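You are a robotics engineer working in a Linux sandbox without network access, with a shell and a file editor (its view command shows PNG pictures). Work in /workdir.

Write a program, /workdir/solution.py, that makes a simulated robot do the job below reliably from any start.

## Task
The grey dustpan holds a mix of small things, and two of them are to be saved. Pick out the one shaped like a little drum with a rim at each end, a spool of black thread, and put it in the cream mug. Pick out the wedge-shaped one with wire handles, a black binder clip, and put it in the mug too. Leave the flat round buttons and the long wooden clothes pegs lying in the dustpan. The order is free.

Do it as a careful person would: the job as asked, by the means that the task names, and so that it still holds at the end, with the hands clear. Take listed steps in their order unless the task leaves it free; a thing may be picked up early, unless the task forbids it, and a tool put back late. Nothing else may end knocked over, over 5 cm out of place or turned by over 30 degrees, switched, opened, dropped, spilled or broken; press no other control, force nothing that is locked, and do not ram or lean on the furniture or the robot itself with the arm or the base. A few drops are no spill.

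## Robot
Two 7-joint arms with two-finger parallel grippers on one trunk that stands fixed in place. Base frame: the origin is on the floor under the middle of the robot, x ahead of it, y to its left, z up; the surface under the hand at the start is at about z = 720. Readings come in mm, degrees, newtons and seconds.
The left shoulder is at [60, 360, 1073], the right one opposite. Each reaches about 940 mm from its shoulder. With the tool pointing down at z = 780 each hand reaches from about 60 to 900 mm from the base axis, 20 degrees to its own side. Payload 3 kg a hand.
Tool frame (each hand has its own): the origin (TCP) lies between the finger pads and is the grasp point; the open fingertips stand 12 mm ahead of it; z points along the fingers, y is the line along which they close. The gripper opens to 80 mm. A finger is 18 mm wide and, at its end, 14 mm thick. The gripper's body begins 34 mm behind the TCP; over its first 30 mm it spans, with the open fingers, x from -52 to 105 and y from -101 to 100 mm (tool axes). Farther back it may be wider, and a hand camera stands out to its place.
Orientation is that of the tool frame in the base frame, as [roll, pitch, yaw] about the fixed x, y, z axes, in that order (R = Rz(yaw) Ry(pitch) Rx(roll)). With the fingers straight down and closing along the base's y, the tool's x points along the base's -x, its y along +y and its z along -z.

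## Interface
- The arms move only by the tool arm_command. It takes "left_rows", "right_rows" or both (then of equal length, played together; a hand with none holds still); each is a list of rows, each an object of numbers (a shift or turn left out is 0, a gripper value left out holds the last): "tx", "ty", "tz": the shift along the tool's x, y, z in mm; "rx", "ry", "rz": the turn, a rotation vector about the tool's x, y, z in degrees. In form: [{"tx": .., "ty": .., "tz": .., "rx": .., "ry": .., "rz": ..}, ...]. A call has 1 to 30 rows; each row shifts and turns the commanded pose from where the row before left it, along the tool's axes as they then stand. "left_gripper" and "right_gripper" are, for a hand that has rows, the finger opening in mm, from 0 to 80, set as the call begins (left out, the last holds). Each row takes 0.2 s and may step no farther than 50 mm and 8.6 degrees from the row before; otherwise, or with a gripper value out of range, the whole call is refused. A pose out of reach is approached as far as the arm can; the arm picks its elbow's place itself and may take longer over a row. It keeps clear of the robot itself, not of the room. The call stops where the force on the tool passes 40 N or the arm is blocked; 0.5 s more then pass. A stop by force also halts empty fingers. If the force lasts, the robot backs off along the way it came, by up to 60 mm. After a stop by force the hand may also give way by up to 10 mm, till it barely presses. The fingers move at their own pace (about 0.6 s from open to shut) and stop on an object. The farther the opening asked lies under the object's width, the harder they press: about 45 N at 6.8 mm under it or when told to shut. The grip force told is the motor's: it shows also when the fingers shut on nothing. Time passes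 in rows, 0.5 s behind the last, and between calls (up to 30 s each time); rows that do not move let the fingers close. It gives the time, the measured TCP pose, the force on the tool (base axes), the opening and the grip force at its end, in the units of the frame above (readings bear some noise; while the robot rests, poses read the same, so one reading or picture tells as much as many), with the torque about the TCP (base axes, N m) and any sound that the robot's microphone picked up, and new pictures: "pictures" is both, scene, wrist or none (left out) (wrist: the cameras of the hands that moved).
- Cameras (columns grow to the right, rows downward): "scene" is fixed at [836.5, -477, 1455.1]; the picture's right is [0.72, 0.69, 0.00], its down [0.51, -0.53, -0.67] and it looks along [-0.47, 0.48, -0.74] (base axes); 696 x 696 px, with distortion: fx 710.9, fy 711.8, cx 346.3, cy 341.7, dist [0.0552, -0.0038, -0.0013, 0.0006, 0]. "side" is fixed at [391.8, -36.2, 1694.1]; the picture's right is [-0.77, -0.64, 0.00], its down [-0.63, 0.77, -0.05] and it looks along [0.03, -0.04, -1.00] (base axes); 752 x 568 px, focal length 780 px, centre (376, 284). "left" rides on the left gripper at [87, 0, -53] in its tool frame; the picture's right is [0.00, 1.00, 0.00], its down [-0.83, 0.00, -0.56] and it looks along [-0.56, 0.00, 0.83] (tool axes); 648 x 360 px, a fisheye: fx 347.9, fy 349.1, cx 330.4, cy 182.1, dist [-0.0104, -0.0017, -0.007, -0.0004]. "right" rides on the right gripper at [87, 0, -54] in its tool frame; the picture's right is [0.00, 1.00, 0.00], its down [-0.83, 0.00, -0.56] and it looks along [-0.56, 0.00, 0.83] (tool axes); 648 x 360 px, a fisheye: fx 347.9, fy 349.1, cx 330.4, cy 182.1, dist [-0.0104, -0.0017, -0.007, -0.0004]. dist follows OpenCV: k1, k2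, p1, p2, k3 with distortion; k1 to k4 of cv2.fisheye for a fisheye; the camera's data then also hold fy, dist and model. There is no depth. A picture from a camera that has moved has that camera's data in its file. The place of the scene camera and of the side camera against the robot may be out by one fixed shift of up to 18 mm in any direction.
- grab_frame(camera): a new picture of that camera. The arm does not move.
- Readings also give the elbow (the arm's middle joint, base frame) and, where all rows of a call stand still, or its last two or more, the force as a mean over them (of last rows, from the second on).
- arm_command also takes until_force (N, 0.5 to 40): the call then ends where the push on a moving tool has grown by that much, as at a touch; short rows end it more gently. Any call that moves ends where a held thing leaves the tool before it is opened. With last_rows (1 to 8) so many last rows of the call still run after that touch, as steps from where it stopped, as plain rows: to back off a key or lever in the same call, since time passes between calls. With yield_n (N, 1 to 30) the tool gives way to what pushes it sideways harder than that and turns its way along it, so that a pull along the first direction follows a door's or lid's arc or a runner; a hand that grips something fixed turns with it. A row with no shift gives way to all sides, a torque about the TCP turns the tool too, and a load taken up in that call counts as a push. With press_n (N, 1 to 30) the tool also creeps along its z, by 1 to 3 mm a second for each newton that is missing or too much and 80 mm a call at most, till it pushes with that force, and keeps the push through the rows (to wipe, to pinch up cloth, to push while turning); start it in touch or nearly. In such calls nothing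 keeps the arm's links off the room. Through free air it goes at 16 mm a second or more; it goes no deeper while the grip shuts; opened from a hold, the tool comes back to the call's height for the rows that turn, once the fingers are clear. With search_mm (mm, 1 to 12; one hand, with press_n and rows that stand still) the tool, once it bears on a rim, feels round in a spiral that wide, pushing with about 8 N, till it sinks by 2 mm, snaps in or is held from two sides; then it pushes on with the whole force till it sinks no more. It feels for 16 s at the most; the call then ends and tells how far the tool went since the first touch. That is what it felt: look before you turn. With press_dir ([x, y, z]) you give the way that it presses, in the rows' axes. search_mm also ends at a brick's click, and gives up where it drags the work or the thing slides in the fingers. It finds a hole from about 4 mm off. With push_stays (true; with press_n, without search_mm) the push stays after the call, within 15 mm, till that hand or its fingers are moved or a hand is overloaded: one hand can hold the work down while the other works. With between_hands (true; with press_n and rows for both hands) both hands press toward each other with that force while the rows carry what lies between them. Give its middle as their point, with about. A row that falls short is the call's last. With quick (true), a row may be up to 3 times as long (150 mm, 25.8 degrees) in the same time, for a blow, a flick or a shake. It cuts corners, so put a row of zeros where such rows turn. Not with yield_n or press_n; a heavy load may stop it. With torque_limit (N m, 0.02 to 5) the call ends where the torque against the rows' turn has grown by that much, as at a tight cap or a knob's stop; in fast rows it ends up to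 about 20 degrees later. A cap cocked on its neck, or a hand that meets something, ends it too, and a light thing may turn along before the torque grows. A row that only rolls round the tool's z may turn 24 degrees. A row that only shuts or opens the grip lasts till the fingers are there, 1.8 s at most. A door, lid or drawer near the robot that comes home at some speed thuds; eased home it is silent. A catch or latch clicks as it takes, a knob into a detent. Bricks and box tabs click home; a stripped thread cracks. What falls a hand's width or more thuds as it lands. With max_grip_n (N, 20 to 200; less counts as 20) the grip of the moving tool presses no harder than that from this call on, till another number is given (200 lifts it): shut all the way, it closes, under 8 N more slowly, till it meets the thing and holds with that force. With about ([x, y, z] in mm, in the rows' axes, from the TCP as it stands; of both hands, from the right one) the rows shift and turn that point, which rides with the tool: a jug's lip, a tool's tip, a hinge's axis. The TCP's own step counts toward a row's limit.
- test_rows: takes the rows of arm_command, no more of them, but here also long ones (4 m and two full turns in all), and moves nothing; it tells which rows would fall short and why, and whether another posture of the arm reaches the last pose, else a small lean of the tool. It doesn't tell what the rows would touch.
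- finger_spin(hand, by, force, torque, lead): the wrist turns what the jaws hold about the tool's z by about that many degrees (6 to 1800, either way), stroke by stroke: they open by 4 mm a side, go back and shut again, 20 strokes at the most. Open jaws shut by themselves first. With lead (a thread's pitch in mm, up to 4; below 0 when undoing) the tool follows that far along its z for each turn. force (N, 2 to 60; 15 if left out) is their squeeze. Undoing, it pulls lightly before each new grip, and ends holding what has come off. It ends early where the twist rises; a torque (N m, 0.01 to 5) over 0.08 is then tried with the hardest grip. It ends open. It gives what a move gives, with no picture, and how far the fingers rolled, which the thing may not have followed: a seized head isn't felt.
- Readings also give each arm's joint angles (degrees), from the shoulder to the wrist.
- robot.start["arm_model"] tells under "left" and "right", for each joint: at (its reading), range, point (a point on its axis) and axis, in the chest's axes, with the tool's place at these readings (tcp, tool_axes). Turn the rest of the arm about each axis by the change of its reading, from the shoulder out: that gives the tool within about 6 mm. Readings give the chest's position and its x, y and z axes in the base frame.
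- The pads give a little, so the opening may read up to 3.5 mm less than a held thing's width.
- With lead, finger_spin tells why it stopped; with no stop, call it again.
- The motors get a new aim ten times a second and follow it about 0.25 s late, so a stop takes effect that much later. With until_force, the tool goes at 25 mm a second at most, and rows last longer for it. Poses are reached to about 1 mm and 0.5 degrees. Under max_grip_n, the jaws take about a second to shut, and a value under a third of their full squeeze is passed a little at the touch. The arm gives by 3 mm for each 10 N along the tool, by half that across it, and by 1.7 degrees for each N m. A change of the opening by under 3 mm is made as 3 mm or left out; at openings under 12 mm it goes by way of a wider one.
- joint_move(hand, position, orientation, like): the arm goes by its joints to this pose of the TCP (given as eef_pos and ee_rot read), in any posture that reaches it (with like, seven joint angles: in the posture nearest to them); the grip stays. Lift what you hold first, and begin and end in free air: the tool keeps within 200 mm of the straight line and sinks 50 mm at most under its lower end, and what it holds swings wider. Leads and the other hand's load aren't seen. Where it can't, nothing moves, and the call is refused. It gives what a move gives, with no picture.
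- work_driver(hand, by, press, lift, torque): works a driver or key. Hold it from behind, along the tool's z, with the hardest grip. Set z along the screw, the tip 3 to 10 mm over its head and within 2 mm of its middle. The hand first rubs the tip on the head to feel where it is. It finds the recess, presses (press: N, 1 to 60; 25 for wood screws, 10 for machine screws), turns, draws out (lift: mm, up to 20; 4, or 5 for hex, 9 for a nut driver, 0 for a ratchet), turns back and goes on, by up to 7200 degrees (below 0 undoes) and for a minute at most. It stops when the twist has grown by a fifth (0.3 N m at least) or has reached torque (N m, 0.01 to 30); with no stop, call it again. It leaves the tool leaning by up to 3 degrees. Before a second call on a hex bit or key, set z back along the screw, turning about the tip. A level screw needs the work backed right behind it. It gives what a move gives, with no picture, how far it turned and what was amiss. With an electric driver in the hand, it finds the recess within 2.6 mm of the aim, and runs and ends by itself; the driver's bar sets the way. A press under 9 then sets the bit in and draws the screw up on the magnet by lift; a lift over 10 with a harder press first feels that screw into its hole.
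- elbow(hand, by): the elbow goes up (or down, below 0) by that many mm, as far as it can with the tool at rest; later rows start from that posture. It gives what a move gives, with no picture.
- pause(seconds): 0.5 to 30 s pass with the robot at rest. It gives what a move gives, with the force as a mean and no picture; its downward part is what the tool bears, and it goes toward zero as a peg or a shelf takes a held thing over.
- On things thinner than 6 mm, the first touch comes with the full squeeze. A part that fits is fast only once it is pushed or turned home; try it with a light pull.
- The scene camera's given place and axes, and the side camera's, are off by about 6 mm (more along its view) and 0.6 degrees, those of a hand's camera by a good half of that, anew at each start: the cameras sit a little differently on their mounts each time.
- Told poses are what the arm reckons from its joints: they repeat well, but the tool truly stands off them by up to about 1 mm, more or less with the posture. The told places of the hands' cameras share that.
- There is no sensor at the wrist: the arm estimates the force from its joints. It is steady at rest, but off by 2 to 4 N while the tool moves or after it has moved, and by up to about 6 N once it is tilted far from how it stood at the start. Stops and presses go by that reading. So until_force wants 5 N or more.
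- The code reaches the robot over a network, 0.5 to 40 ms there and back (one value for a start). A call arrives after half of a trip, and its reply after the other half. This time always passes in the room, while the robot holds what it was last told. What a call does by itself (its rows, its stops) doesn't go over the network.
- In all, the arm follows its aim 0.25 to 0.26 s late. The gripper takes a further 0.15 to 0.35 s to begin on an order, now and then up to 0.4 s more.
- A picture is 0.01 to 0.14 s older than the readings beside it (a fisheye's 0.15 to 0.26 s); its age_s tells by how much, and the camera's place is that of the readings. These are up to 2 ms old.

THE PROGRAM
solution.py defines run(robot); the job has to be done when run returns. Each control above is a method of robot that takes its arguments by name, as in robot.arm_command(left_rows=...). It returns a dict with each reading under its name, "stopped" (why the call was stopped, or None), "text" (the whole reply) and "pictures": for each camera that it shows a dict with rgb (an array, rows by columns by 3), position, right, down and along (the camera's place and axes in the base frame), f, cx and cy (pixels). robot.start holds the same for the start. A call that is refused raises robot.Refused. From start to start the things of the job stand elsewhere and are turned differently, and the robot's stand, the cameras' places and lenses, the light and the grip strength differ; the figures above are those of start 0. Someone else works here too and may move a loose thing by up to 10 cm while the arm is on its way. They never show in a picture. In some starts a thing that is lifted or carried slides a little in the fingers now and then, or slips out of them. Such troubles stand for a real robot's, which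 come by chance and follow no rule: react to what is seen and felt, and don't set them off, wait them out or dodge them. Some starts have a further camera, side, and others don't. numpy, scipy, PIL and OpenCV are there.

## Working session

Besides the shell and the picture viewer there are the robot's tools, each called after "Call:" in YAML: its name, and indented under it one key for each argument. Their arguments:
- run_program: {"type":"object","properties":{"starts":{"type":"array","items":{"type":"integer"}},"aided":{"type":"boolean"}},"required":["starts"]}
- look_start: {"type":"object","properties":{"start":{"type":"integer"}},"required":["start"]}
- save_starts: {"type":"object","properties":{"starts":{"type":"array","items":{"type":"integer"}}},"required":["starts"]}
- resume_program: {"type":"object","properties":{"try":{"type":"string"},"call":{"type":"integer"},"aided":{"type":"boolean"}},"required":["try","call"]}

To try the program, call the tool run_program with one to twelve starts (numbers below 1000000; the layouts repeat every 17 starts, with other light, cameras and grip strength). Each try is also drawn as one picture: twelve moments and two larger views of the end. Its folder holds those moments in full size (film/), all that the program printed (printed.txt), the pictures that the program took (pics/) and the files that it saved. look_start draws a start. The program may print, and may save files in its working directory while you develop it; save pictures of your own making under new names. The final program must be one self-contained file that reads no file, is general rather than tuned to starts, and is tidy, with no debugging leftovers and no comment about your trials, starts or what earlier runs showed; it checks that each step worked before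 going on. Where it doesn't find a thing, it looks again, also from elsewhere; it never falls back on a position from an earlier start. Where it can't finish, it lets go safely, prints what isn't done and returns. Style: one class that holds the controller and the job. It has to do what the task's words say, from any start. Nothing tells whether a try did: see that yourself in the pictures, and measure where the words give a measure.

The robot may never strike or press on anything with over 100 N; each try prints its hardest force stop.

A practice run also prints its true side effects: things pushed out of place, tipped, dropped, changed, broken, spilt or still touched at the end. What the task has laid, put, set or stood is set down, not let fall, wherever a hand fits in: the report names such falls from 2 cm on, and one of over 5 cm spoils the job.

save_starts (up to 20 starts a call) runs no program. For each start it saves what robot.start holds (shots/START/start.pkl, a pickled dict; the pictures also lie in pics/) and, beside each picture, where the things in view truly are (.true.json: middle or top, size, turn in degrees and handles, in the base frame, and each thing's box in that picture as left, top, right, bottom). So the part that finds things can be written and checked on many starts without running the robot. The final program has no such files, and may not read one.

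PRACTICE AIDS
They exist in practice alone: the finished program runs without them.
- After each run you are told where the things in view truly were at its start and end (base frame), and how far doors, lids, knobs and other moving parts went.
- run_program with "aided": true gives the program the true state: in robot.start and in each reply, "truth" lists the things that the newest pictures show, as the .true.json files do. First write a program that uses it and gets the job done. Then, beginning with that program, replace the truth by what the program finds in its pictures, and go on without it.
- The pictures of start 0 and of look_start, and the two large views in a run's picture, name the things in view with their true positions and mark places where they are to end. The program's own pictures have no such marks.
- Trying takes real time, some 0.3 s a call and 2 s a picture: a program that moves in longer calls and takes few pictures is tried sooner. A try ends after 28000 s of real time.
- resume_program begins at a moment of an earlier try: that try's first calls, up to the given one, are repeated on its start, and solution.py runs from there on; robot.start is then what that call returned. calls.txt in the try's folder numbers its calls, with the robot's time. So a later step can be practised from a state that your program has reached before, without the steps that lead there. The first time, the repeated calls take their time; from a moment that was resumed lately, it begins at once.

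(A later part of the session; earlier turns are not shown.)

```bash
cd /workdir && cat src/c_vision.py
```

```text
# ---------------------------------------------------------------- pictures

def make_view(picture, tcp, axes, gap, load=None):
    """A hand camera's picture as brightness, warmth and tint, with the fingers and their load masked."""
    rgb = cv2.GaussianBlur(picture["rgb"].astype(np.float32), (0, 0), 0.6) + 4
    red, green, blue = cv2.split(np.log(rgb))
    warmth = cv2.GaussianBlur(red - blue, (0, 0), 0.8)
    tint = cv2.GaussianBlur(green - (red + blue) / 2, (0, 0), 0.8)
    if (warmth > 0.9).mean() > 0.1:
        warmth -= np.clip(0.6 * (np.median(warmth[warmth > 0.9]) - 1.3), -0.12, 0.12)
    view = SimpleNamespace(
        eye=np.array(picture["position"], float),
        axes=np.array([picture["right"], picture["down"], picture["along"]], float).T,
        focal=np.array([picture["f"], picture["fy"]]), centre=np.array([picture["cx"], picture["cy"]]),
        dist=np.array(picture["dist"], float), tcp=tcp, tool=axes, gap=gap, screens=[])
    clear, fingers = np.ones(warmth.shape, np.float32), finger_points(gap)
    for points in (fingers[fingers[:, 1] >= 0], fingers[fingers[:, 1] <= 0], load):
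        if points is not None:
            cv2.fillConvexPoly(clear, cv2.convexHull(np.int32(project(view, tcp + points @ axes.T))), 0)
    view.layers = np.dstack([np.log(rgb.mean(2)), warmth, tint, cv2.erode(clear, np.ones((31, 31)))])
    return view


def lens_gain(view, angle):
    return np.polyval([*view.dist[3::-1], 1.0], angle * angle)


def project(view, points):
    local = (points - view.eye) @ view.axes
    radius = np.hypot(local[..., 0], local[..., 1]) + 1e-9
    angle = np.minimum(np.arctan2(radius, local[..., 2]), 1.4)
    return local[..., :2] * (angle * lens_gain(view, angle) / radius)[..., None] * view.focal + view.centre


def sample(view, points):
    """Brightness, warmth, tint and visibility of the picture where a grid of points shows."""
    pixels = project(view, points).astype(np.float32)
    layers = cv2.remap(view.layers, pixels, None, cv2.INTER_LINEAR, borderMode=cv2.BORDER_REPLICATE)
    inside = ((pixels > 1) & (pixels < np.array(view.layers.shape[1::-1]) - 2)).all(-1)
    rays = view.eye - points
    steep = rays[..., 2] > 0.45 * np.linalg.norm(rays, axis=-1)
    return layers[..., 0], layers[..., 1], layers[..., 2], inside & steep & (layers[..., 3] > 0.5)


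def camera_mount(view):
    """The camera's place in the tool frame that puts the edges of the dark pads where they show."""
    outline = np.array(PAD_OUTLINE) + [0, view.gap / 2, 0]
    line = np.concatenate([np.linspace(a, b, 12)[1:-1] for a, b in zip(outline, outline[1:])])
    along = np.repeat(np.diff(outline, axis=0), 10, axis=0)
    outward = np.cross(along / np.linalg.norm(along, axis=1, keepdims=True), [-1, 0, 0])
    mount = told = (view.eye - view.tcp) @ view.tool
    for step, band in ((1.2, 1.2), (0.25, 0.6)):
        trials = mount + step * box(*[range(-8, 9)] * 3)
        contrast = 0
        for side, out in product((-1, 1), repeat=2):
            points = (line + out * band * outward) * [1, side, 1] + told - trials[:, None]
            contrast = contrast + out * sample(view, view.tcp + points @ view.tool.T)[0].mean(1) / 2
        mount = trials[contrast.argmax()]
    return mount if contrast.max() > 0.3 else None


def ramp(value, low, high):
    return np.clip((value - low) / (high - low), 0, 1)


def edge_field(images, blur, soft):
    """Edge direction as a doubled angle; the length nears 1 for steps well over soft."""
    xx = yy = xy = 0
    for image in images:
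        image = cv2.GaussianBlur(image, (0, 0), blur)
        dx, dy = (cv2.Sobel(image, cv2.CV_32F, *d, scale=0.3 * (blur + 0.6)) for d in ((1, 0), (0, 1)))
        xx, yy, xy = xx + dx * dx, yy + dy * dy, xy + dx * dy
    return np.dstack([xx - yy, 2 * xy]) / (xx + yy + soft * soft)[..., None]


def features(view, cells, z, pixel, span):
    """Edges and the three paints, as seen on a level grid; and where the view shows the grid."""
    bright, warmth, _, seen = sample(view, at_height(cells, z))
    seen &= footprint(cells, [cast(screen, view.eye, z) for screen in view.screens]) == 0
    middle = at_height(cells[len(cells) // 2, len(cells) // 2], z)
    grain = np.linalg.norm(middle - view.eye) / view.focal[0] / pixel
    edges = edge_field([bright, 0.35 * warmth], max(0.7, 0.6 * grain), 0.1)
    ground_bright, ground_warmth = (
        cv2.medianBlur(np.clip(40 * layer, 0, 255).astype(np.uint8), min(span | 1, 151)) / np.float32(40)
        for layer in (bright, warmth))
    black = np.maximum(ramp(ground_bright - bright, 0.05, 0.45) * ramp(warmth, 0.9, 0.6),
                       ramp(ground_warmth - warmth, 0.4, 0.7) * ramp(warmth, 0.55, 0.35) * ramp(bright - ground_bright, 0.6, 0.2))
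    pale = ramp(warmth, 0.2, 0.35) * ramp(warmth, 1.1, 0.85) * (1 - black)
    return np.dstack([edges, black, pale, ramp(warmth, 0.7, 0.4)]) * seen[..., None], seen


def drawing(shape, foot, yaw, eye, z, pixel, half):
    """The shape standing at foot as it shows from eye on the level z, as weights on the features."""
    canvas = np.zeros((2 * half + 1, 2 * half + 1, 4), np.uint8)
    canvas[..., 3] = 128
    axes = turn(z=yaw)
    parts = [(foot + corners @ axes.T, paint, shade) for corners, paint, shade in shape.parts]
    for corners, paint, shade in sorted(parts, key=lambda part: -np.linalg.norm(part[0].mean(0) - eye)):
        outline = (cast(corners, eye, z) - foot[:2]) / pixel + half
        colour = [255 * (paint == k) for k in (BLACK, PALE, GREY)] + [shade]
        cv2.fillConvexPoly(canvas, cv2.convexHull(np.rint(16 * outline).astype(np.int32)), colour,
                           cv2.LINE_AA, 4)
    canvas = canvas.astype(np.float32) / 255
    edges = edge_field([canvas[..., 3]], 0.7, 0.2)
    paints = canvas[..., :3]
    body = (paints.sum(2) > 0.1).astype(np.uint8)
    around = (cv2.dilate(body, np.ones((2 * (half // 6) + 1,) * 2)) - body)[..., None]
    areas = paints.sum((0, 1))
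    used = areas > 0.05 * areas.sum()
    colours = (paints / (areas + 1e-6) - around / around.sum()) * used / used.sum()
    return np.dstack([0.7 * edges / np.hypot(*edges.T).sum(), 0.3 * colours]).astype(np.float32)


def peak_offset(before, top, after):
    curve = before + after - 2 * top
    return float(np.clip((before - after) / (2 * curve), -1, 1)) if curve < 0 else 0.0


def peak(scores):
    """The top of a score map and its offset from the map's middle, in cells along x and y."""
    _, top, _, (u, v) = cv2.minMaxLoc(scores[1:-1, 1:-1])
    fine = [peak_offset(*scores[v + 1, u:u + 3]), peak_offset(*scores[v:v + 3, u + 1])]
    return top, np.array([u, v]) + 1 + fine - len(scores) // 2


def match(views, shape, foot, reach, yaws, pixel, share=0.6):
    """The best place and yaw of a shape within reach of foot, by all the views together.

    The score tells how much of the drawing the pictures bear out, and falls off where less than
    the given share of it is in sight; shown tells in how many views' worth it can be seen.
    """
    z, steps = foot[2] + shape.level, int(np.ceil(reach / pixel)) + 1
    points = foot + np.vstack([shape.points @ turn(z=yaw).T for yaw in range(0, 360, 45)])
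    scores = np.zeros((len(yaws), 2 * steps + 1, 2 * steps + 1), np.float32)
    shown = np.zeros_like(scores[0])
    for view in views:
        if not sample(view, at_height(grid(foot, reach + 20, reach / 4 + 5), z))[3].any():
            continue
        half = int(1.15 * min(np.abs(cast(points, view.eye, z) - foot[:2]).max(), 260) / pixel) + 3
        image, seen = features(view, grid(foot, (half + steps) * pixel, pixel), z, pixel, half * 3 // 2)
        image, spread = np.float32(image), 0
        for score, yaw in zip(scores, yaws):
            weights = drawing(shape, foot, yaw, view.eye, z, pixel, half)
            score += cv2.matchTemplate(image, weights, cv2.TM_CCORR)
            spread = spread + np.hypot(weights[..., 0], weights[..., 1])
        shown += cv2.matchTemplate(np.float32(seen), spread / spread.sum(), cv2.TM_CCORR)
    scores /= np.maximum(shown, share * len(views))
    tops = scores[:, 1:-1, 1:-1].max((1, 2))
    best = int(tops.argmax())
    top, offset = peak(scores[best])
    yaw = yaws[best]
    if 0 < best < len(yaws) - 1:
        yaw += (yaws[1] - yaws[0]) * peak_offset(*tops[best - 1:best + 2])
    return SimpleNamespace(shape=shape, foot=foot + [*(offset * pixel), 0], yaw=yaw, score=top,
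                           shown=float(shown[steps, steps]))


def refine(views, thing, z, share=0.6):
    """Fit a thing that stands on the level z more finely, in each view by itself, and average."""
    shape = thing.shape
    spacing = shape.yaws[1] - shape.yaws[0] if len(shape.yaws) > 1 else 0
    yaws = thing.yaw + 0.35 * spacing * np.arange(-2, 3) if spacing else shape.yaws
    fits = [match([view], shape, at_height(thing.foot, z), 3.5 * shape.pixel, yaws, 0.45 * shape.pixel, share)
            for view in views]
    weights = np.array([fit.shown for fit in fits]) + 1e-6
    foot, yaw, score = (np.average([vars(fit)[key] for fit in fits], 0, weights) for key in ("foot", "yaw", "score"))
    return altered(thing, foot=foot, yaw=yaw, score=score * min(1, weights.sum() / (share * len(views))))


def scan(views, name, centre, half, pan):
    """The best fit of a thing, however it rests, in each tile of a square; the best first."""
    reach, fits = min(half, SEARCH_REACH[name]), []
    count = int(np.ceil(half / reach))
    for offset in product(reach * np.arange(1 - count, count, 2), repeat=2):
        middle = np.asarray(centre[:2]) + offset
        foot = at_height(middle, ground(pan, middle) if name in (SPOOL, CLIP) else TABLE_Z)
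        fits += [match(views, shape, foot, reach, shape.yaws, shape.pixel) for shape in SHAPES[name]]
    return sorted(fits, key=lambda fit: -fit.score)


def screened(views, name, things, mirages=()):
    """The views without what would only mislead a search for the spool or the clip."""
    screens = [place + ring(18, 0, 15) for place in mirages]
    for other in {CLIP: (MUG, SPOOL), SPOOL: (MUG,)}.get(name, ()):
        if other in things:
            screens.append(placed(things[other], things[other].shape.parts[0][0]))
    if name == CLIP and PAN in things:
        screens += [placed(things[PAN], wall) for wall in pan_walls()]
    return [altered(view, screens=screens) for view in views]


def identify(views, name, centre, half, things, mirages=()):
    """The thing as the views show it within half of the centre, or None."""
    pan = things.get(PAN)
    if name in (PAN, MUG):
        fit = refine(views, scan(views, name, centre, half, pan)[0], TABLE_Z)
        return fit if fit.score > LEAST_SCORE[name] else None
    clear = screened(views, name, things, mirages)
    fits = [refine(clear, fit, ground(pan, fit.foot)) for fit in scan(clear, name, centre, half, pan)[:6]]
    for fit in sorted(fits, key=lambda fit: -fit.score):
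        if fit.score > LEAST_SCORE[name] and (name == SPOOL or not identify(views, SPOOL, fit.foot, 18, things)):
            return fit
    return None


def mug_content(view, mug):
    """How much area in the mug shows as the spool's wooden ends and as the clip's dark body."""
    cells, z = grid(mug.foot, MUG_OUTER, 1.0), TABLE_Z + MUG_FLOOR + 12
    bright, warmth, _, seen = sample(view, at_height(cells, z))
    at_rim = cast(at_height(cells, z).reshape(-1, 3), view.eye, TABLE_Z + MUG_HEIGHT).reshape(cells.shape)
    inside = seen & (np.linalg.norm(at_rim - mug.foot[:2], axis=-1) < MUG_INNER - 4)
    middle = inside & (np.linalg.norm(cells - mug.foot[:2], axis=-1) < MUG_INNER - 11)
    if not middle.any():
        return {SPOOL: 0, CLIP: 0}
    shade = bright - np.percentile(bright[middle], 70)
    masks = {SPOOL: inside & (warmth > np.median(warmth[inside]) + 0.22) & (shade > -0.9),
             CLIP: middle & (shade < -0.4)}
    return {name: int(cv2.morphologyEx(np.uint8(mask), cv2.MORPH_OPEN, np.ones((3, 3))).sum())
            for name, mask in masks.items()}


# ---------------------------------------------------------------- height maps

def pan_heights(pan, xy):
    """The dustpan's height over the table at these places, and where its tray lies."""
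    x, y = np.moveaxis((xy - pan.foot[:2]) @ turn(z=pan.yaw)[:2, :2], -1, 0)
    tray = (x > -108) & (x < 110) & (np.abs(y) < 124)
    heights = np.select(
        [tray & (x > 94), tray & (np.abs(y) > 118), tray, (x >= 110) & (x < 237) & (np.abs(y) < 15)],
        [PAN_WALL, np.interp(x, [-98, 55], [PAN_FLOOR, PAN_WALL]),
         np.interp(x, [-108, -62], [0, PAN_FLOOR]), np.interp(x, [110, 237], [54, 66])])
    return heights, tray


def ground(pan, place):
    """The level that a small thing stands on at this place."""
    heights, tray = pan_heights(pan, np.asarray(place)[:2]) if pan else (0, False)
    return TABLE_Z + (min(float(heights), PAN_FLOOR) if tray else 0)


def clutter_votes(view, cells, tray, things):
    """Where the view shows something over the ground (1), bare ground (-9) or neither (0)."""
    z = TABLE_Z + 2
    bright, warmth, tint, seen = sample(view, at_height(cells, z))
    other = warmth < 0.85
    if (tray & seen).any():
        coloured = np.hypot(warmth - np.median(warmth[tray & seen]),
                            2 * (tint - np.median(tint[tray & seen]))) > 0.2
        dark = cv2.morphologyEx(bright, cv2.MORPH_BLACKHAT, np.ones((15, 15))) > 0.45
        other = np.where(tray, coloured | dark, other)
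    outlines = [cast(placed(thing, corners), view.eye, z)
                for thing in things for corners, _, _ in thing.shape.parts
                if thing.shape.name != PAN or corners[:, 2].max() > PAN_FLOOR]
    hidden = footprint(cells, outlines) | cv2.morphologyEx(np.uint8(tray), cv2.MORPH_GRADIENT, np.ones((2, 2)))
    return np.float32(np.where(other, 1, -9) * (seen & (cv2.dilate(hidden, np.ones((4, 4))) == 0)))


def height_map(views, centre, things, target):
    """How high everything but the target stands around the centre: known shapes, the rest carved out."""
    cells = grid(centre, 240, MAP_STEP)
    heights, tray = pan_heights(things[PAN], cells)
    levels = np.array([2, PEG_HEIGHT, 25, 40, 55, 70, 85])
    votes = np.zeros((len(levels), *tray.shape), np.float32)
    for view in views:
        shown = clutter_votes(view, cells, tray, things.values())
        nadir = (view.eye[:2] - cells[0, 0]) / MAP_STEP
        for total, level in zip(votes, levels):
            scale = 1 - (level - levels[0]) / (view.eye[2] - TABLE_Z)
            total += cv2.warpAffine(shown, np.column_stack([scale * np.eye(2), (1 - scale) * nadir]),
                                    tray.shape, flags=cv2.INTER_NEAREST)
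    filled = np.cumprod(votes >= np.where(levels > PEG_HEIGHT, 2, 1)[:, None, None], axis=0).sum(0)
    clutter = cv2.morphologyEx(np.float32(np.r_[0, levels[1:], MUG_HEIGHT][filled]), cv2.MORPH_OPEN,
                               np.ones((3, 3)))
    heights = np.maximum(heights, np.where(tray, (clutter > 0) * (PAN_FLOOR + PEG_HEIGHT), clutter))
    for name, thing in things.items():
        if name not in (PAN, target):
            for corners, _, _ in thing.shape.parts:
                part = placed(thing, corners)
                heights = np.maximum(heights, footprint(cells, [part]) * (part[:, 2].max() - TABLE_Z))
    layers = [cv2.dilate(np.float32(TABLE_Z + heights), cv2.getStructuringElement(cv2.MORPH_ELLIPSE, (k, k)))
              for k in (1, 3, 5, 7)]
    return SimpleNamespace(cells=cells, layers=np.array(layers))


def collisions(terrain, points):
    """How many of the points lie under the map, with it widened by none, one, two and three cells."""
    index = np.rint((points[:, :2] - terrain.cells[0, 0]) / MAP_STEP).astype(int)
    u, v = np.clip(index, 0, len(terrain.cells) - 1).T
    return (terrain.layers[:, v, u] > points[:, 2]).sum(1)


def crowding(terrain, points):
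    """A cost for how near the points come to anything; infinite within one cell."""
    return [0, 1.5, 7, np.inf, np.inf][np.count_nonzero(collisions(terrain, points))]


def repeats(plan, failed):
    """A cost for being like the plans that failed."""
    return 8 * sum(distance(plan.tcp, other.tcp) < 12 and abs((plan.yaw - other.yaw + 90) % 180 - 90) < 25
                   for other in failed)


def choose_grasp(hand, thing, terrain, failed):
    """The best way for the hand to take the thing from above, unlike those that failed, or None."""
    grasps = []
    for (x, tips, yaws, width, cost), spare in product(thing.shape.grips, (7, 4)):
        points = np.vstack([hand_points(width + 2 * spare), finger_points(width + 4)])
        for yaw, pitch in product(yaws, (0, 12, -12, 24, -24)):
            point = placed(thing, np.array([x, 0, tips]))
            yaw, swing = wrist_yaw(hand, point, thing.yaw + yaw)
            offsets = points @ tool_down(yaw, pitch).T
            tcp = point - [0, 0, offsets[:, 2].min()]
            if reaches(hand, tcp, yaw, pitch):
                awkward = 0.15 * abs(pitch) + 0.005 * (swing + abs(yaw - heading(hand, tcp))) + 7 - spare
                grasp = SimpleNamespace(hand=hand, tcp=tcp, yaw=yaw, pitch=pitch, width=width, opening=width + 2 * spare)
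                grasp.cost = cost + awkward + repeats(grasp, failed) + crowding(terrain, tcp + offsets)
                grasps.append(grasp)
    return min((grasp for grasp in grasps if grasp.cost < np.inf), key=lambda grasp: grasp.cost, default=None)


def choose_touches(hand, thing, terrain):
    """The ways to set the shut fingers on a thing, the best first."""
    fingers, touches = hand_points(0), []
    for ledge, aside, yaw, pitch in product(thing.shape.ledges, [np.zeros(3), *ring(7, 0)[::3]],
                                            range(0, 360, 45), (0, 15, -15, 30, -30)):
        point = placed(thing, ledge + aside)
        yaw = wrist_yaw(hand, point, thing.yaw + yaw)[0]
        offsets = fingers @ tool_down(yaw, pitch).T
        tcp = point - offsets[offsets[:, 2] < offsets[:, 2].min() + 1].mean(0)
        cost = crowding(terrain, tcp + offsets) + 0.2 * abs(pitch) + 0.4 * np.linalg.norm(aside)
        if cost < np.inf and reaches(hand, tcp, yaw, pitch):
            touches.append(SimpleNamespace(hand=hand, tcp=tcp, yaw=yaw, pitch=pitch, points=tcp + offsets, cost=cost))
    return sorted(touches, key=lambda touch: touch.cost)


def choose_drag(hand, thing, terrain, failed):
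    """The best way to slide a hemmed-in thing to where it can be grasped, unlike those that failed, or None."""
    touches, body = choose_touches(hand, thing, terrain)[:40], placed(thing, thing.shape.points) + [0, 0, 2]
    drags, touching = [], collisions(terrain, body)[0]
    for way, length in product(range(0, 360, 20), (18, 32, 48)) if touches else ():
        path = np.linspace(0, length, 6)[1:, None] * turn(z=way)[:, 0]
        if any(collisions(terrain, body + shift)[0] > touching for shift in path):
            continue
        grasp = choose_grasp(hand, altered(thing, foot=thing.foot + path[-1]), terrain, [])
        for touch in touches if grasp else ():
            if reaches(hand, touch.tcp + path[-1], touch.yaw, touch.pitch):
                cost = max(crowding(terrain, touch.points + shift) for shift in path[::2])
                cost += touch.cost + grasp.cost + 0.05 * length + repeats(touch, failed)
                drags.append(altered(touch, shift=path[-1], cost=cost))
    return min((drag for drag in drags if drag.cost < np.inf), key=lambda drag: drag.cost, default=None)


def choose_release(held, mug):
    """The lowest pose with the held thing in the middle of the mug's mouth, or None if out of reach."""
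    other = "left" if held.hand == "right" else "right"
    rim = mug.foot + [0, 0, MUG_HEIGHT]
    nearest = stretch(held.hand, rim) <= stretch(other, rim)
    yaw = heading(held.hand, rim)
    for pitch in (0, 8, 16, 24, 32) if nearest else (0, 8, 16):
        axes = tool_down(yaw, pitch)
        body = held.points @ axes.T
        middle = 0.8 * np.array(cv2.minEnclosingCircle(np.float32(body[:, :2]))[0]) + 0.2 * body[:, :2].mean(0)
        points = np.vstack([body, hand_points(held.width + 5) @ axes.T]) - [*middle, 0]
        over_rim = np.hypot(*points[:, :2].T) > MUG_INNER - 2
        tcp = rim + [*-middle, max(0, 3 - points[over_rim, 2].min())]
        if reaches(held.hand, tcp, yaw, pitch):
            return SimpleNamespace(tcp=tcp, yaw=yaw, pitch=pitch)
    return None


def free_spot(terrain, near):
    """A place near the given one that both hands reach, with room for a thing and a hand; or None."""
    heights = terrain.layers[0] - TABLE_Z
    room = np.minimum(*(cv2.distanceTransform(np.uint8(heights < limit), cv2.DIST_L2, 3) * MAP_STEP / wanted
                        for limit, wanted in ((PAN_FLOOR + 1, 70), (40, 140))))
    spots = [(min(room[v, u], 1) - 0.0005 * distance(terrain.cells[v, u], near), *terrain.cells[v, u])
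             for v, u in product(range(45, len(room) - 45, 5), repeat=2)
             if room[v, u] > 0.6
             and all(stretch(hand, at_height(terrain.cells[v, u], TABLE_Z)) < ARM_REACH - 30 for hand in SIDE)]
    return np.array(max(spots)[1:]) if spots else None
```

```bash
cd /workdir && cat src/d_job.py
```

```text
# ---------------------------------------------------------------- the job

class Job:
    """Drives the robot and does the job. A step that doesn't work out raises RuntimeError."""

    def __init__(self, robot):
        self.robot, self.state = robot, robot.start
        self.mounts = {}        # each hand camera's place in its tool frame
        self.things = {}        # what stands on the table or in the dustpan, by name
        self.held = None        # the grasp that holds a thing
        self.last_place = None  # where the thing being worked on was last seen or let go
        self.failed = []        # grasps that didn't work
        self.mirages = []       # places that looked like the thing from afar, but not from close
        self.doubted = None     # where a thing last failed to show from right above it

    def run(self):
        undone = [CLIP, SPOOL]
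        try:
            self.survey()
            for name in (CLIP, SPOOL):
                if self.save(name):
                    undone.remove(name)
                self.free_hands()
        except (RuntimeError, self.robot.Refused) as why:
            print(f"Stopping: {why}.")
            self.free_hands()
        for hand in SIDE:
            self.park(hand)
        for name in undone:
            print(f"Not done: the {name} has not been seen in the mug.")
        if not undone:
            print("The spool and the binder clip are in the mug.")

    def save(self, name):
        """Get one thing into the mug, starting over from what is seen after each setback."""
        self.last_place, self.failed, self.mirages = self.things[PAN].foot, [], []
        for _ in range(ATTEMPTS):
            try:
                if not self.held and name not in self.things:
                    if distance(self.last_place, self.things[MUG].foot) < 150 and self.in_mug(name):
                        return True
                    if not self.search(name, self.last_place):
                        return self.in_mug(name)
                if not self.held:
                    self.pick(name)
                if self.held:
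                    self.deliver()
            except RuntimeError as why:
                print(f"Trying again: {why}.")
        return False

    # ------------------------------------------------------------ picking and placing

    def pick(self, name):
        """Take the thing, or slide it free if there is no room for the fingers."""
        thing = self.things.pop(name)
        mouth = self.things[MUG].foot + [0, 0, MUG_HEIGHT]
        hands = sorted(SIDE, key=lambda hand: (stretch(hand, thing.foot) > ARM_REACH + 20,
                                               max(stretch(hand, thing.foot), stretch(hand, mouth))))
        views = self.close_views(hands[0], thing.foot)
        expected, thing = thing.foot, identify(views, name, thing.foot, 25, self.things)
        if not thing:
            self.mirages.append(expected)
            raise RuntimeError(f"the {name} isn't where it seemed to be")
        self.last_place, self.mirages = thing.foot, []
        terrain = height_map(views, thing.foot, {**self.things, name: thing}, name)
        for choose, act in ((choose_grasp, self.grasp), (choose_drag, self.drag)):
            plans = [plan for hand in hands if (plan := choose(hand, thing, terrain, self.failed))]
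            if plans:
                act(min(plans, key=lambda plan: plan.cost + 6 * hands.index(plan.hand)), thing)
                return
        raise RuntimeError(f"there is no room for the fingers at the {name}")

    def approach(self, plan, thing, opening):
        """Come down to just over a planned pose; tell by how much the thing shows off its place there."""
        self.travel(plan.hand, at_height(plan.tcp, CARRY_Z), plan.yaw, plan.pitch, opening)
        if self.lower(plan.hand, plan.tcp + [0, 0, 45], plan.yaw, plan.pitch) > 4:
            self.failed.append(plan)
            raise RuntimeError(f"something is in the way to the {thing.shape.name}")
        seen = self.recheck(self.look(plan.hand), thing)
        if not seen:
            raise RuntimeError(f"the {thing.shape.name} seems to have moved")
        return seen.foot - thing.foot

    def grasp(self, grasp, thing):
        hand, name = grasp.hand, thing.shape.name
        tcp = grasp.tcp + self.approach(grasp, thing, grasp.opening) / 2
        if self.lower(hand, tcp, grasp.yaw, grasp.pitch) > 6:
            self.failed.append(grasp)
            raise RuntimeError(f"the fingers met something beside the {name}")
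        self.command(hand, [{}] * 8, 0, max_grip_n=GRIP_FORCE)
        if not grasp.width / 2 < self.gap(hand) < grasp.width + 3:
            self.failed.append(grasp)
            self.command(hand, [{}] * 6, grasp.opening)
            raise RuntimeError(f"the fingers missed the {name}")
        axes = tool_down(grasp.yaw, grasp.pitch)
        self.held = altered(grasp, name=name, foot=(thing.foot - grasp.tcp) @ axes,
                            points=(placed(thing, thing.shape.points) - grasp.tcp) @ axes)
        self.rise(hand)

    def drag(self, drag, thing):
        hand = drag.hand
        tcp = drag.tcp + self.approach(drag, thing, 0) / 2
        self.failed.append(drag)
        free = self.move(hand, tcp - [0, 0, 5], step=5, until_force=5)
        if free or self.pose(hand)[0][2] > tcp[2] + 11:
            raise RuntimeError(f"the top of the {thing.shape.name} wasn't felt")
        self.move(hand, self.pose(hand)[0] + drag.shift, step=4, press_n=3)
        self.rise(hand)

    def deliver(self):
        """Let the held thing go in the mug's mouth, or set it down for the other hand."""
        hand, name = self.held.hand, self.held.name
        release = choose_release(self.held, self.things[MUG])
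        if not release:
            self.set_down()
            return
        self.travel(hand, at_height(release.tcp, CARRY_Z), release.yaw, release.pitch)
        tcp = release.tcp + self.follow_mug(self.look(hand))
        short = self.lower(hand, tcp, release.yaw, release.pitch)
        if np.linalg.norm(self.follow_mug(self.look(hand))) > 4 or short > 25:
            raise RuntimeError(f"the {name} isn't in the mug's mouth")
        self.let_go()

    def set_down(self):
        """Put the held thing on a free spot that both hands reach."""
        held = self.held
        middle = np.array([500.0, 0.0])
        spot = free_spot(height_map(self.overview(held.hand, middle), middle, self.things, None), middle)
        if spot is None:
            raise RuntimeError(f"there is no free spot for the {held.name}")
        yaw = heading(held.hand, spot)
        tcp = at_height(spot, ground(self.things[PAN], spot)) - tool_down(yaw, held.pitch) @ held.foot
        self.travel(held.hand, at_height(tcp, CARRY_Z), yaw, held.pitch)
        if self.lower(held.hand, tcp, yaw, held.pitch) > 25:
            raise RuntimeError(f"something is under the {held.name}")
        self.let_go()

    def let_go(self):
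        hand, width = self.held.hand, self.held.width
        self.held, self.last_place = None, self.pose(hand)[0]
        gap = self.gap(hand)
        for wider in (5, 12):
            self.command(hand, [{}] * 7, max(gap + 2, width) + wider)
            if self.gap(hand) > gap + 4:
                break
        self.rise(hand)

    def free_hands(self):
        """Set down what is still held: on a free spot, or else gently on whatever is under it."""
        for put in (self.set_down, self.put_below):
            try:
                if self.held:
                    put()
            except (RuntimeError, self.robot.Refused) as why:
                print(f"While letting go: {why}.")

    def put_below(self):
        self.lower(self.held.hand, at_height(self.pose(self.held.hand)[0], TABLE_Z))
        self.let_go()

    # ------------------------------------------------------------ finding

    def survey(self):
        for spot in SEARCH_SPOTS:
            self.inspect(spot, [name for name in SHAPES if name not in self.things])
            if PAN in self.things and MUG in self.things:
                return
        raise RuntimeError("the dustpan or the mug is nowhere to be seen")

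    def inspect(self, spot, wanted):
        """Look at a spot for the wanted things and for changes in the others; tell what shows."""
        views, shown = self.overview(self.hand_for(spot), spot), []
        for name in (PAN, MUG, SPOOL, CLIP):
            known, thing = self.things.get(name), None
            if name in wanted:
                thing = identify(views, name, spot, VIEW_HALF, self.things, self.mirages)
            elif known and distance(known.foot, spot) < VIEW_HALF:
                thing = identify(views, name, known.foot, 110, self.things)
            if thing:
                self.things[name] = thing
                shown.append(name)
        return shown

    def search(self, name, near):
        """Look for a thing near a place and then all over the table."""
        spots = [near, *sorted(SEARCH_SPOTS, key=lambda spot: distance(spot, near))]
        return any(name in self.inspect(spot, [name]) for spot in spots)

    def recheck(self, view, thing):
        """The thing, fitted anew, if the view shows it still at its place; else None.

        One that failed to show before and was then found at the same place again is taken to be there.
        """
        seen = refine(screened([view], thing.shape.name, self.things), thing, thing.foot[2], share=0.3)
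        if seen.score > STILL_THERE[thing.shape.name]:
            return seen
        doubted, self.doubted = self.doubted, thing.foot
        return thing if doubted is not None and distance(doubted, thing.foot) < 5 else None

    def follow_mug(self, view):
        """Check that the mug still stands where it was; tell by how little it shows off that place."""
        known = self.things[MUG]
        seen = self.recheck(view, known)
        if seen:
            self.things[MUG] = seen
            return seen.foot - known.foot
        seen = identify([view], MUG, known.foot, 110, self.things)
        if seen:
            self.things[MUG] = seen
        elif not self.search(MUG, known.foot):
            raise RuntimeError("the mug is nowhere to be seen")
        raise RuntimeError("the mug has moved")

    def in_mug(self, name):
        """Look down into the mug, from a second side if need be, for the thing."""
        for swings in ((0, -45, -90, 45, 90), (-90, -135, 90, 45)):
            mouth = self.things[MUG].foot + [0, 0, MUG_HEIGHT]
            hand = self.hand_for(mouth)
            self.aim(hand, mouth, 175, swings, (-33, -28, -22, -15, -8, 0))
            view = self.look(hand)
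            self.follow_mug(view)
            if mug_content(view, self.things[MUG])[name] > LEAST_AREA:
                return True
        return False

    def hand_for(self, spot):
        return self.held.hand if self.held else min(SIDE, key=lambda hand: distance(shoulder(hand), spot))

    def look(self, hand):
        """A new view from the hand's camera, whose mount is found from the first one that allows it."""
        picture = self.robot.grab_frame(camera=hand)["pictures"][hand]
        load = self.held.points if self.held else None
        view = make_view(picture, *self.pose(hand), self.gap(hand), load)
        if self.mounts.get(hand) is None and view.gap > 45:
            self.mounts[hand] = camera_mount(view)
        if self.mounts.get(hand) is not None:
            view.eye = view.tcp + view.tool @ self.mounts[hand]
        return view

    def aim(self, hand, target, away, swings, pitches):
        """Aim the hand's camera at the target, in the first of these attitudes that is in reach."""
        for pitch, swing in product(pitches, swings):
            yaw = heading(hand, target) + swing * SIDE[hand]
            tcp = target - tool_down(yaw, pitch) @ (CAMERA_PLACE + away * CAMERA_AIM)
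            if reaches(hand, tcp, yaw, pitch):
                break
        self.travel(hand, drawn_in(hand, tcp, yaw, pitch), yaw, pitch)

    def overview(self, hand, spot):
        """Two slanting views of the table around the spot."""
        views = []
        for swing in (45, -45):
            self.aim(hand, at_height(spot, TABLE_Z), 340, [swing], (-14, -7, 0))
            views.append(self.look(hand))
        return views

    def close_views(self, hand, spot):
        """Three views of the spot from around it, with the hand upright above it."""
        views = []
        for swing in (-80, 0, 80):
            yaw = heading(hand, spot) + swing * SIDE[hand]
            self.travel(hand, drawn_in(hand, at_height(spot, CARRY_Z), yaw), yaw)
            views.append(self.look(hand))
        return views

    # ------------------------------------------------------------ moving

    def pose(self, hand):
        return np.array(self.state[f"{hand}_eef_pos"], float), turn(*self.state[f"{hand}_ee_rot"])

    def gap(self, hand):
        return self.state[f"{hand}_finger_gap"]

    def command(self, hand, rows, opening=None, **options):
        """Play rows on one arm, and notice when a held thing is lost."""
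        if opening is not None:
            options[f"{hand}_gripper"] = float(opening)
        self.state = self.robot.arm_command(**{f"{hand}_rows": rows}, **options)
        stopped = self.state["stopped"]
        if self.held and stopped:
            self.state = self.robot.pause(seconds=1)
        if self.held and self.gap(self.held.hand) < 4:
            held, self.held = self.held, None
            self.last_place = self.pose(held.hand)[0]
            raise RuntimeError(f"the {held.name} slipped out of the fingers")
        return not stopped

    def move(self, hand, tcp, yaw=None, pitch=0.0, step=40.0, **options):
        """Go straight to a pose, or to a place without turning; tell whether the way was free."""
        place, axes = self.pose(hand)
        first = attitude(hand, place, axes)
        last = first if yaw is None else np.array([wrist_yaw(hand, tcp, yaw)[0], pitch, 0.0])
        count = int(max(np.linalg.norm(tcp - place) / step, np.abs(last - first).sum() / 8)) + 1
        shift, rows = (tcp - place) / count, []
        for angles in np.linspace(first, last, count + 1)[1:]:
            twist = Rotation.from_matrix(axes.T @ tool_down(*angles)).as_rotvec(degrees=True)
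            rows.append(dict(zip(ROW_KEYS, map(float, [*(shift @ axes), *twist]))))
            axes = tool_down(*angles)
        rows += [{}] * 3
        return all(self.command(hand, rows[start:start + 30], **options) for start in range(0, len(rows), 30))

    def lower(self, hand, tcp, yaw=None, pitch=0.0):
        """Come down gently and ease off at a touch; tell how far short the touch came."""
        free = self.move(hand, tcp, yaw, pitch, step=5, until_force=TOUCH_FORCE)
        reached = self.pose(hand)[0]
        if not free:
            self.move(hand, reached + [0, 0, 2])
        return np.linalg.norm(reached - tcp)

    def rise(self, hand):
        tcp = self.pose(hand)[0]
        if tcp[2] < CARRY_Z - 3:
            self.move(hand, at_height(tcp, CARRY_Z), step=20)

    def park(self, hand):
        place = PARK * [1, SIDE[hand], 1]
        if np.linalg.norm(self.pose(hand)[0] - place) > 20:
            self.rise(hand)
            self.move(hand, place, 0.0)

    def travel(self, hand, tcp, yaw, pitch=0.0, opening=80):
        """Go to a pose by a way above everything, with the other hand out of the way."""
        self.park("left" if hand == "right" else "right")
        self.rise(hand)
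        if not self.move(hand, tcp, yaw, pitch, step=30 if self.held else 45,
                         opening=None if self.held else opening):
            raise RuntimeError(f"the {hand} arm was stopped on its way")


def run(robot):
    Job(robot).run()
```

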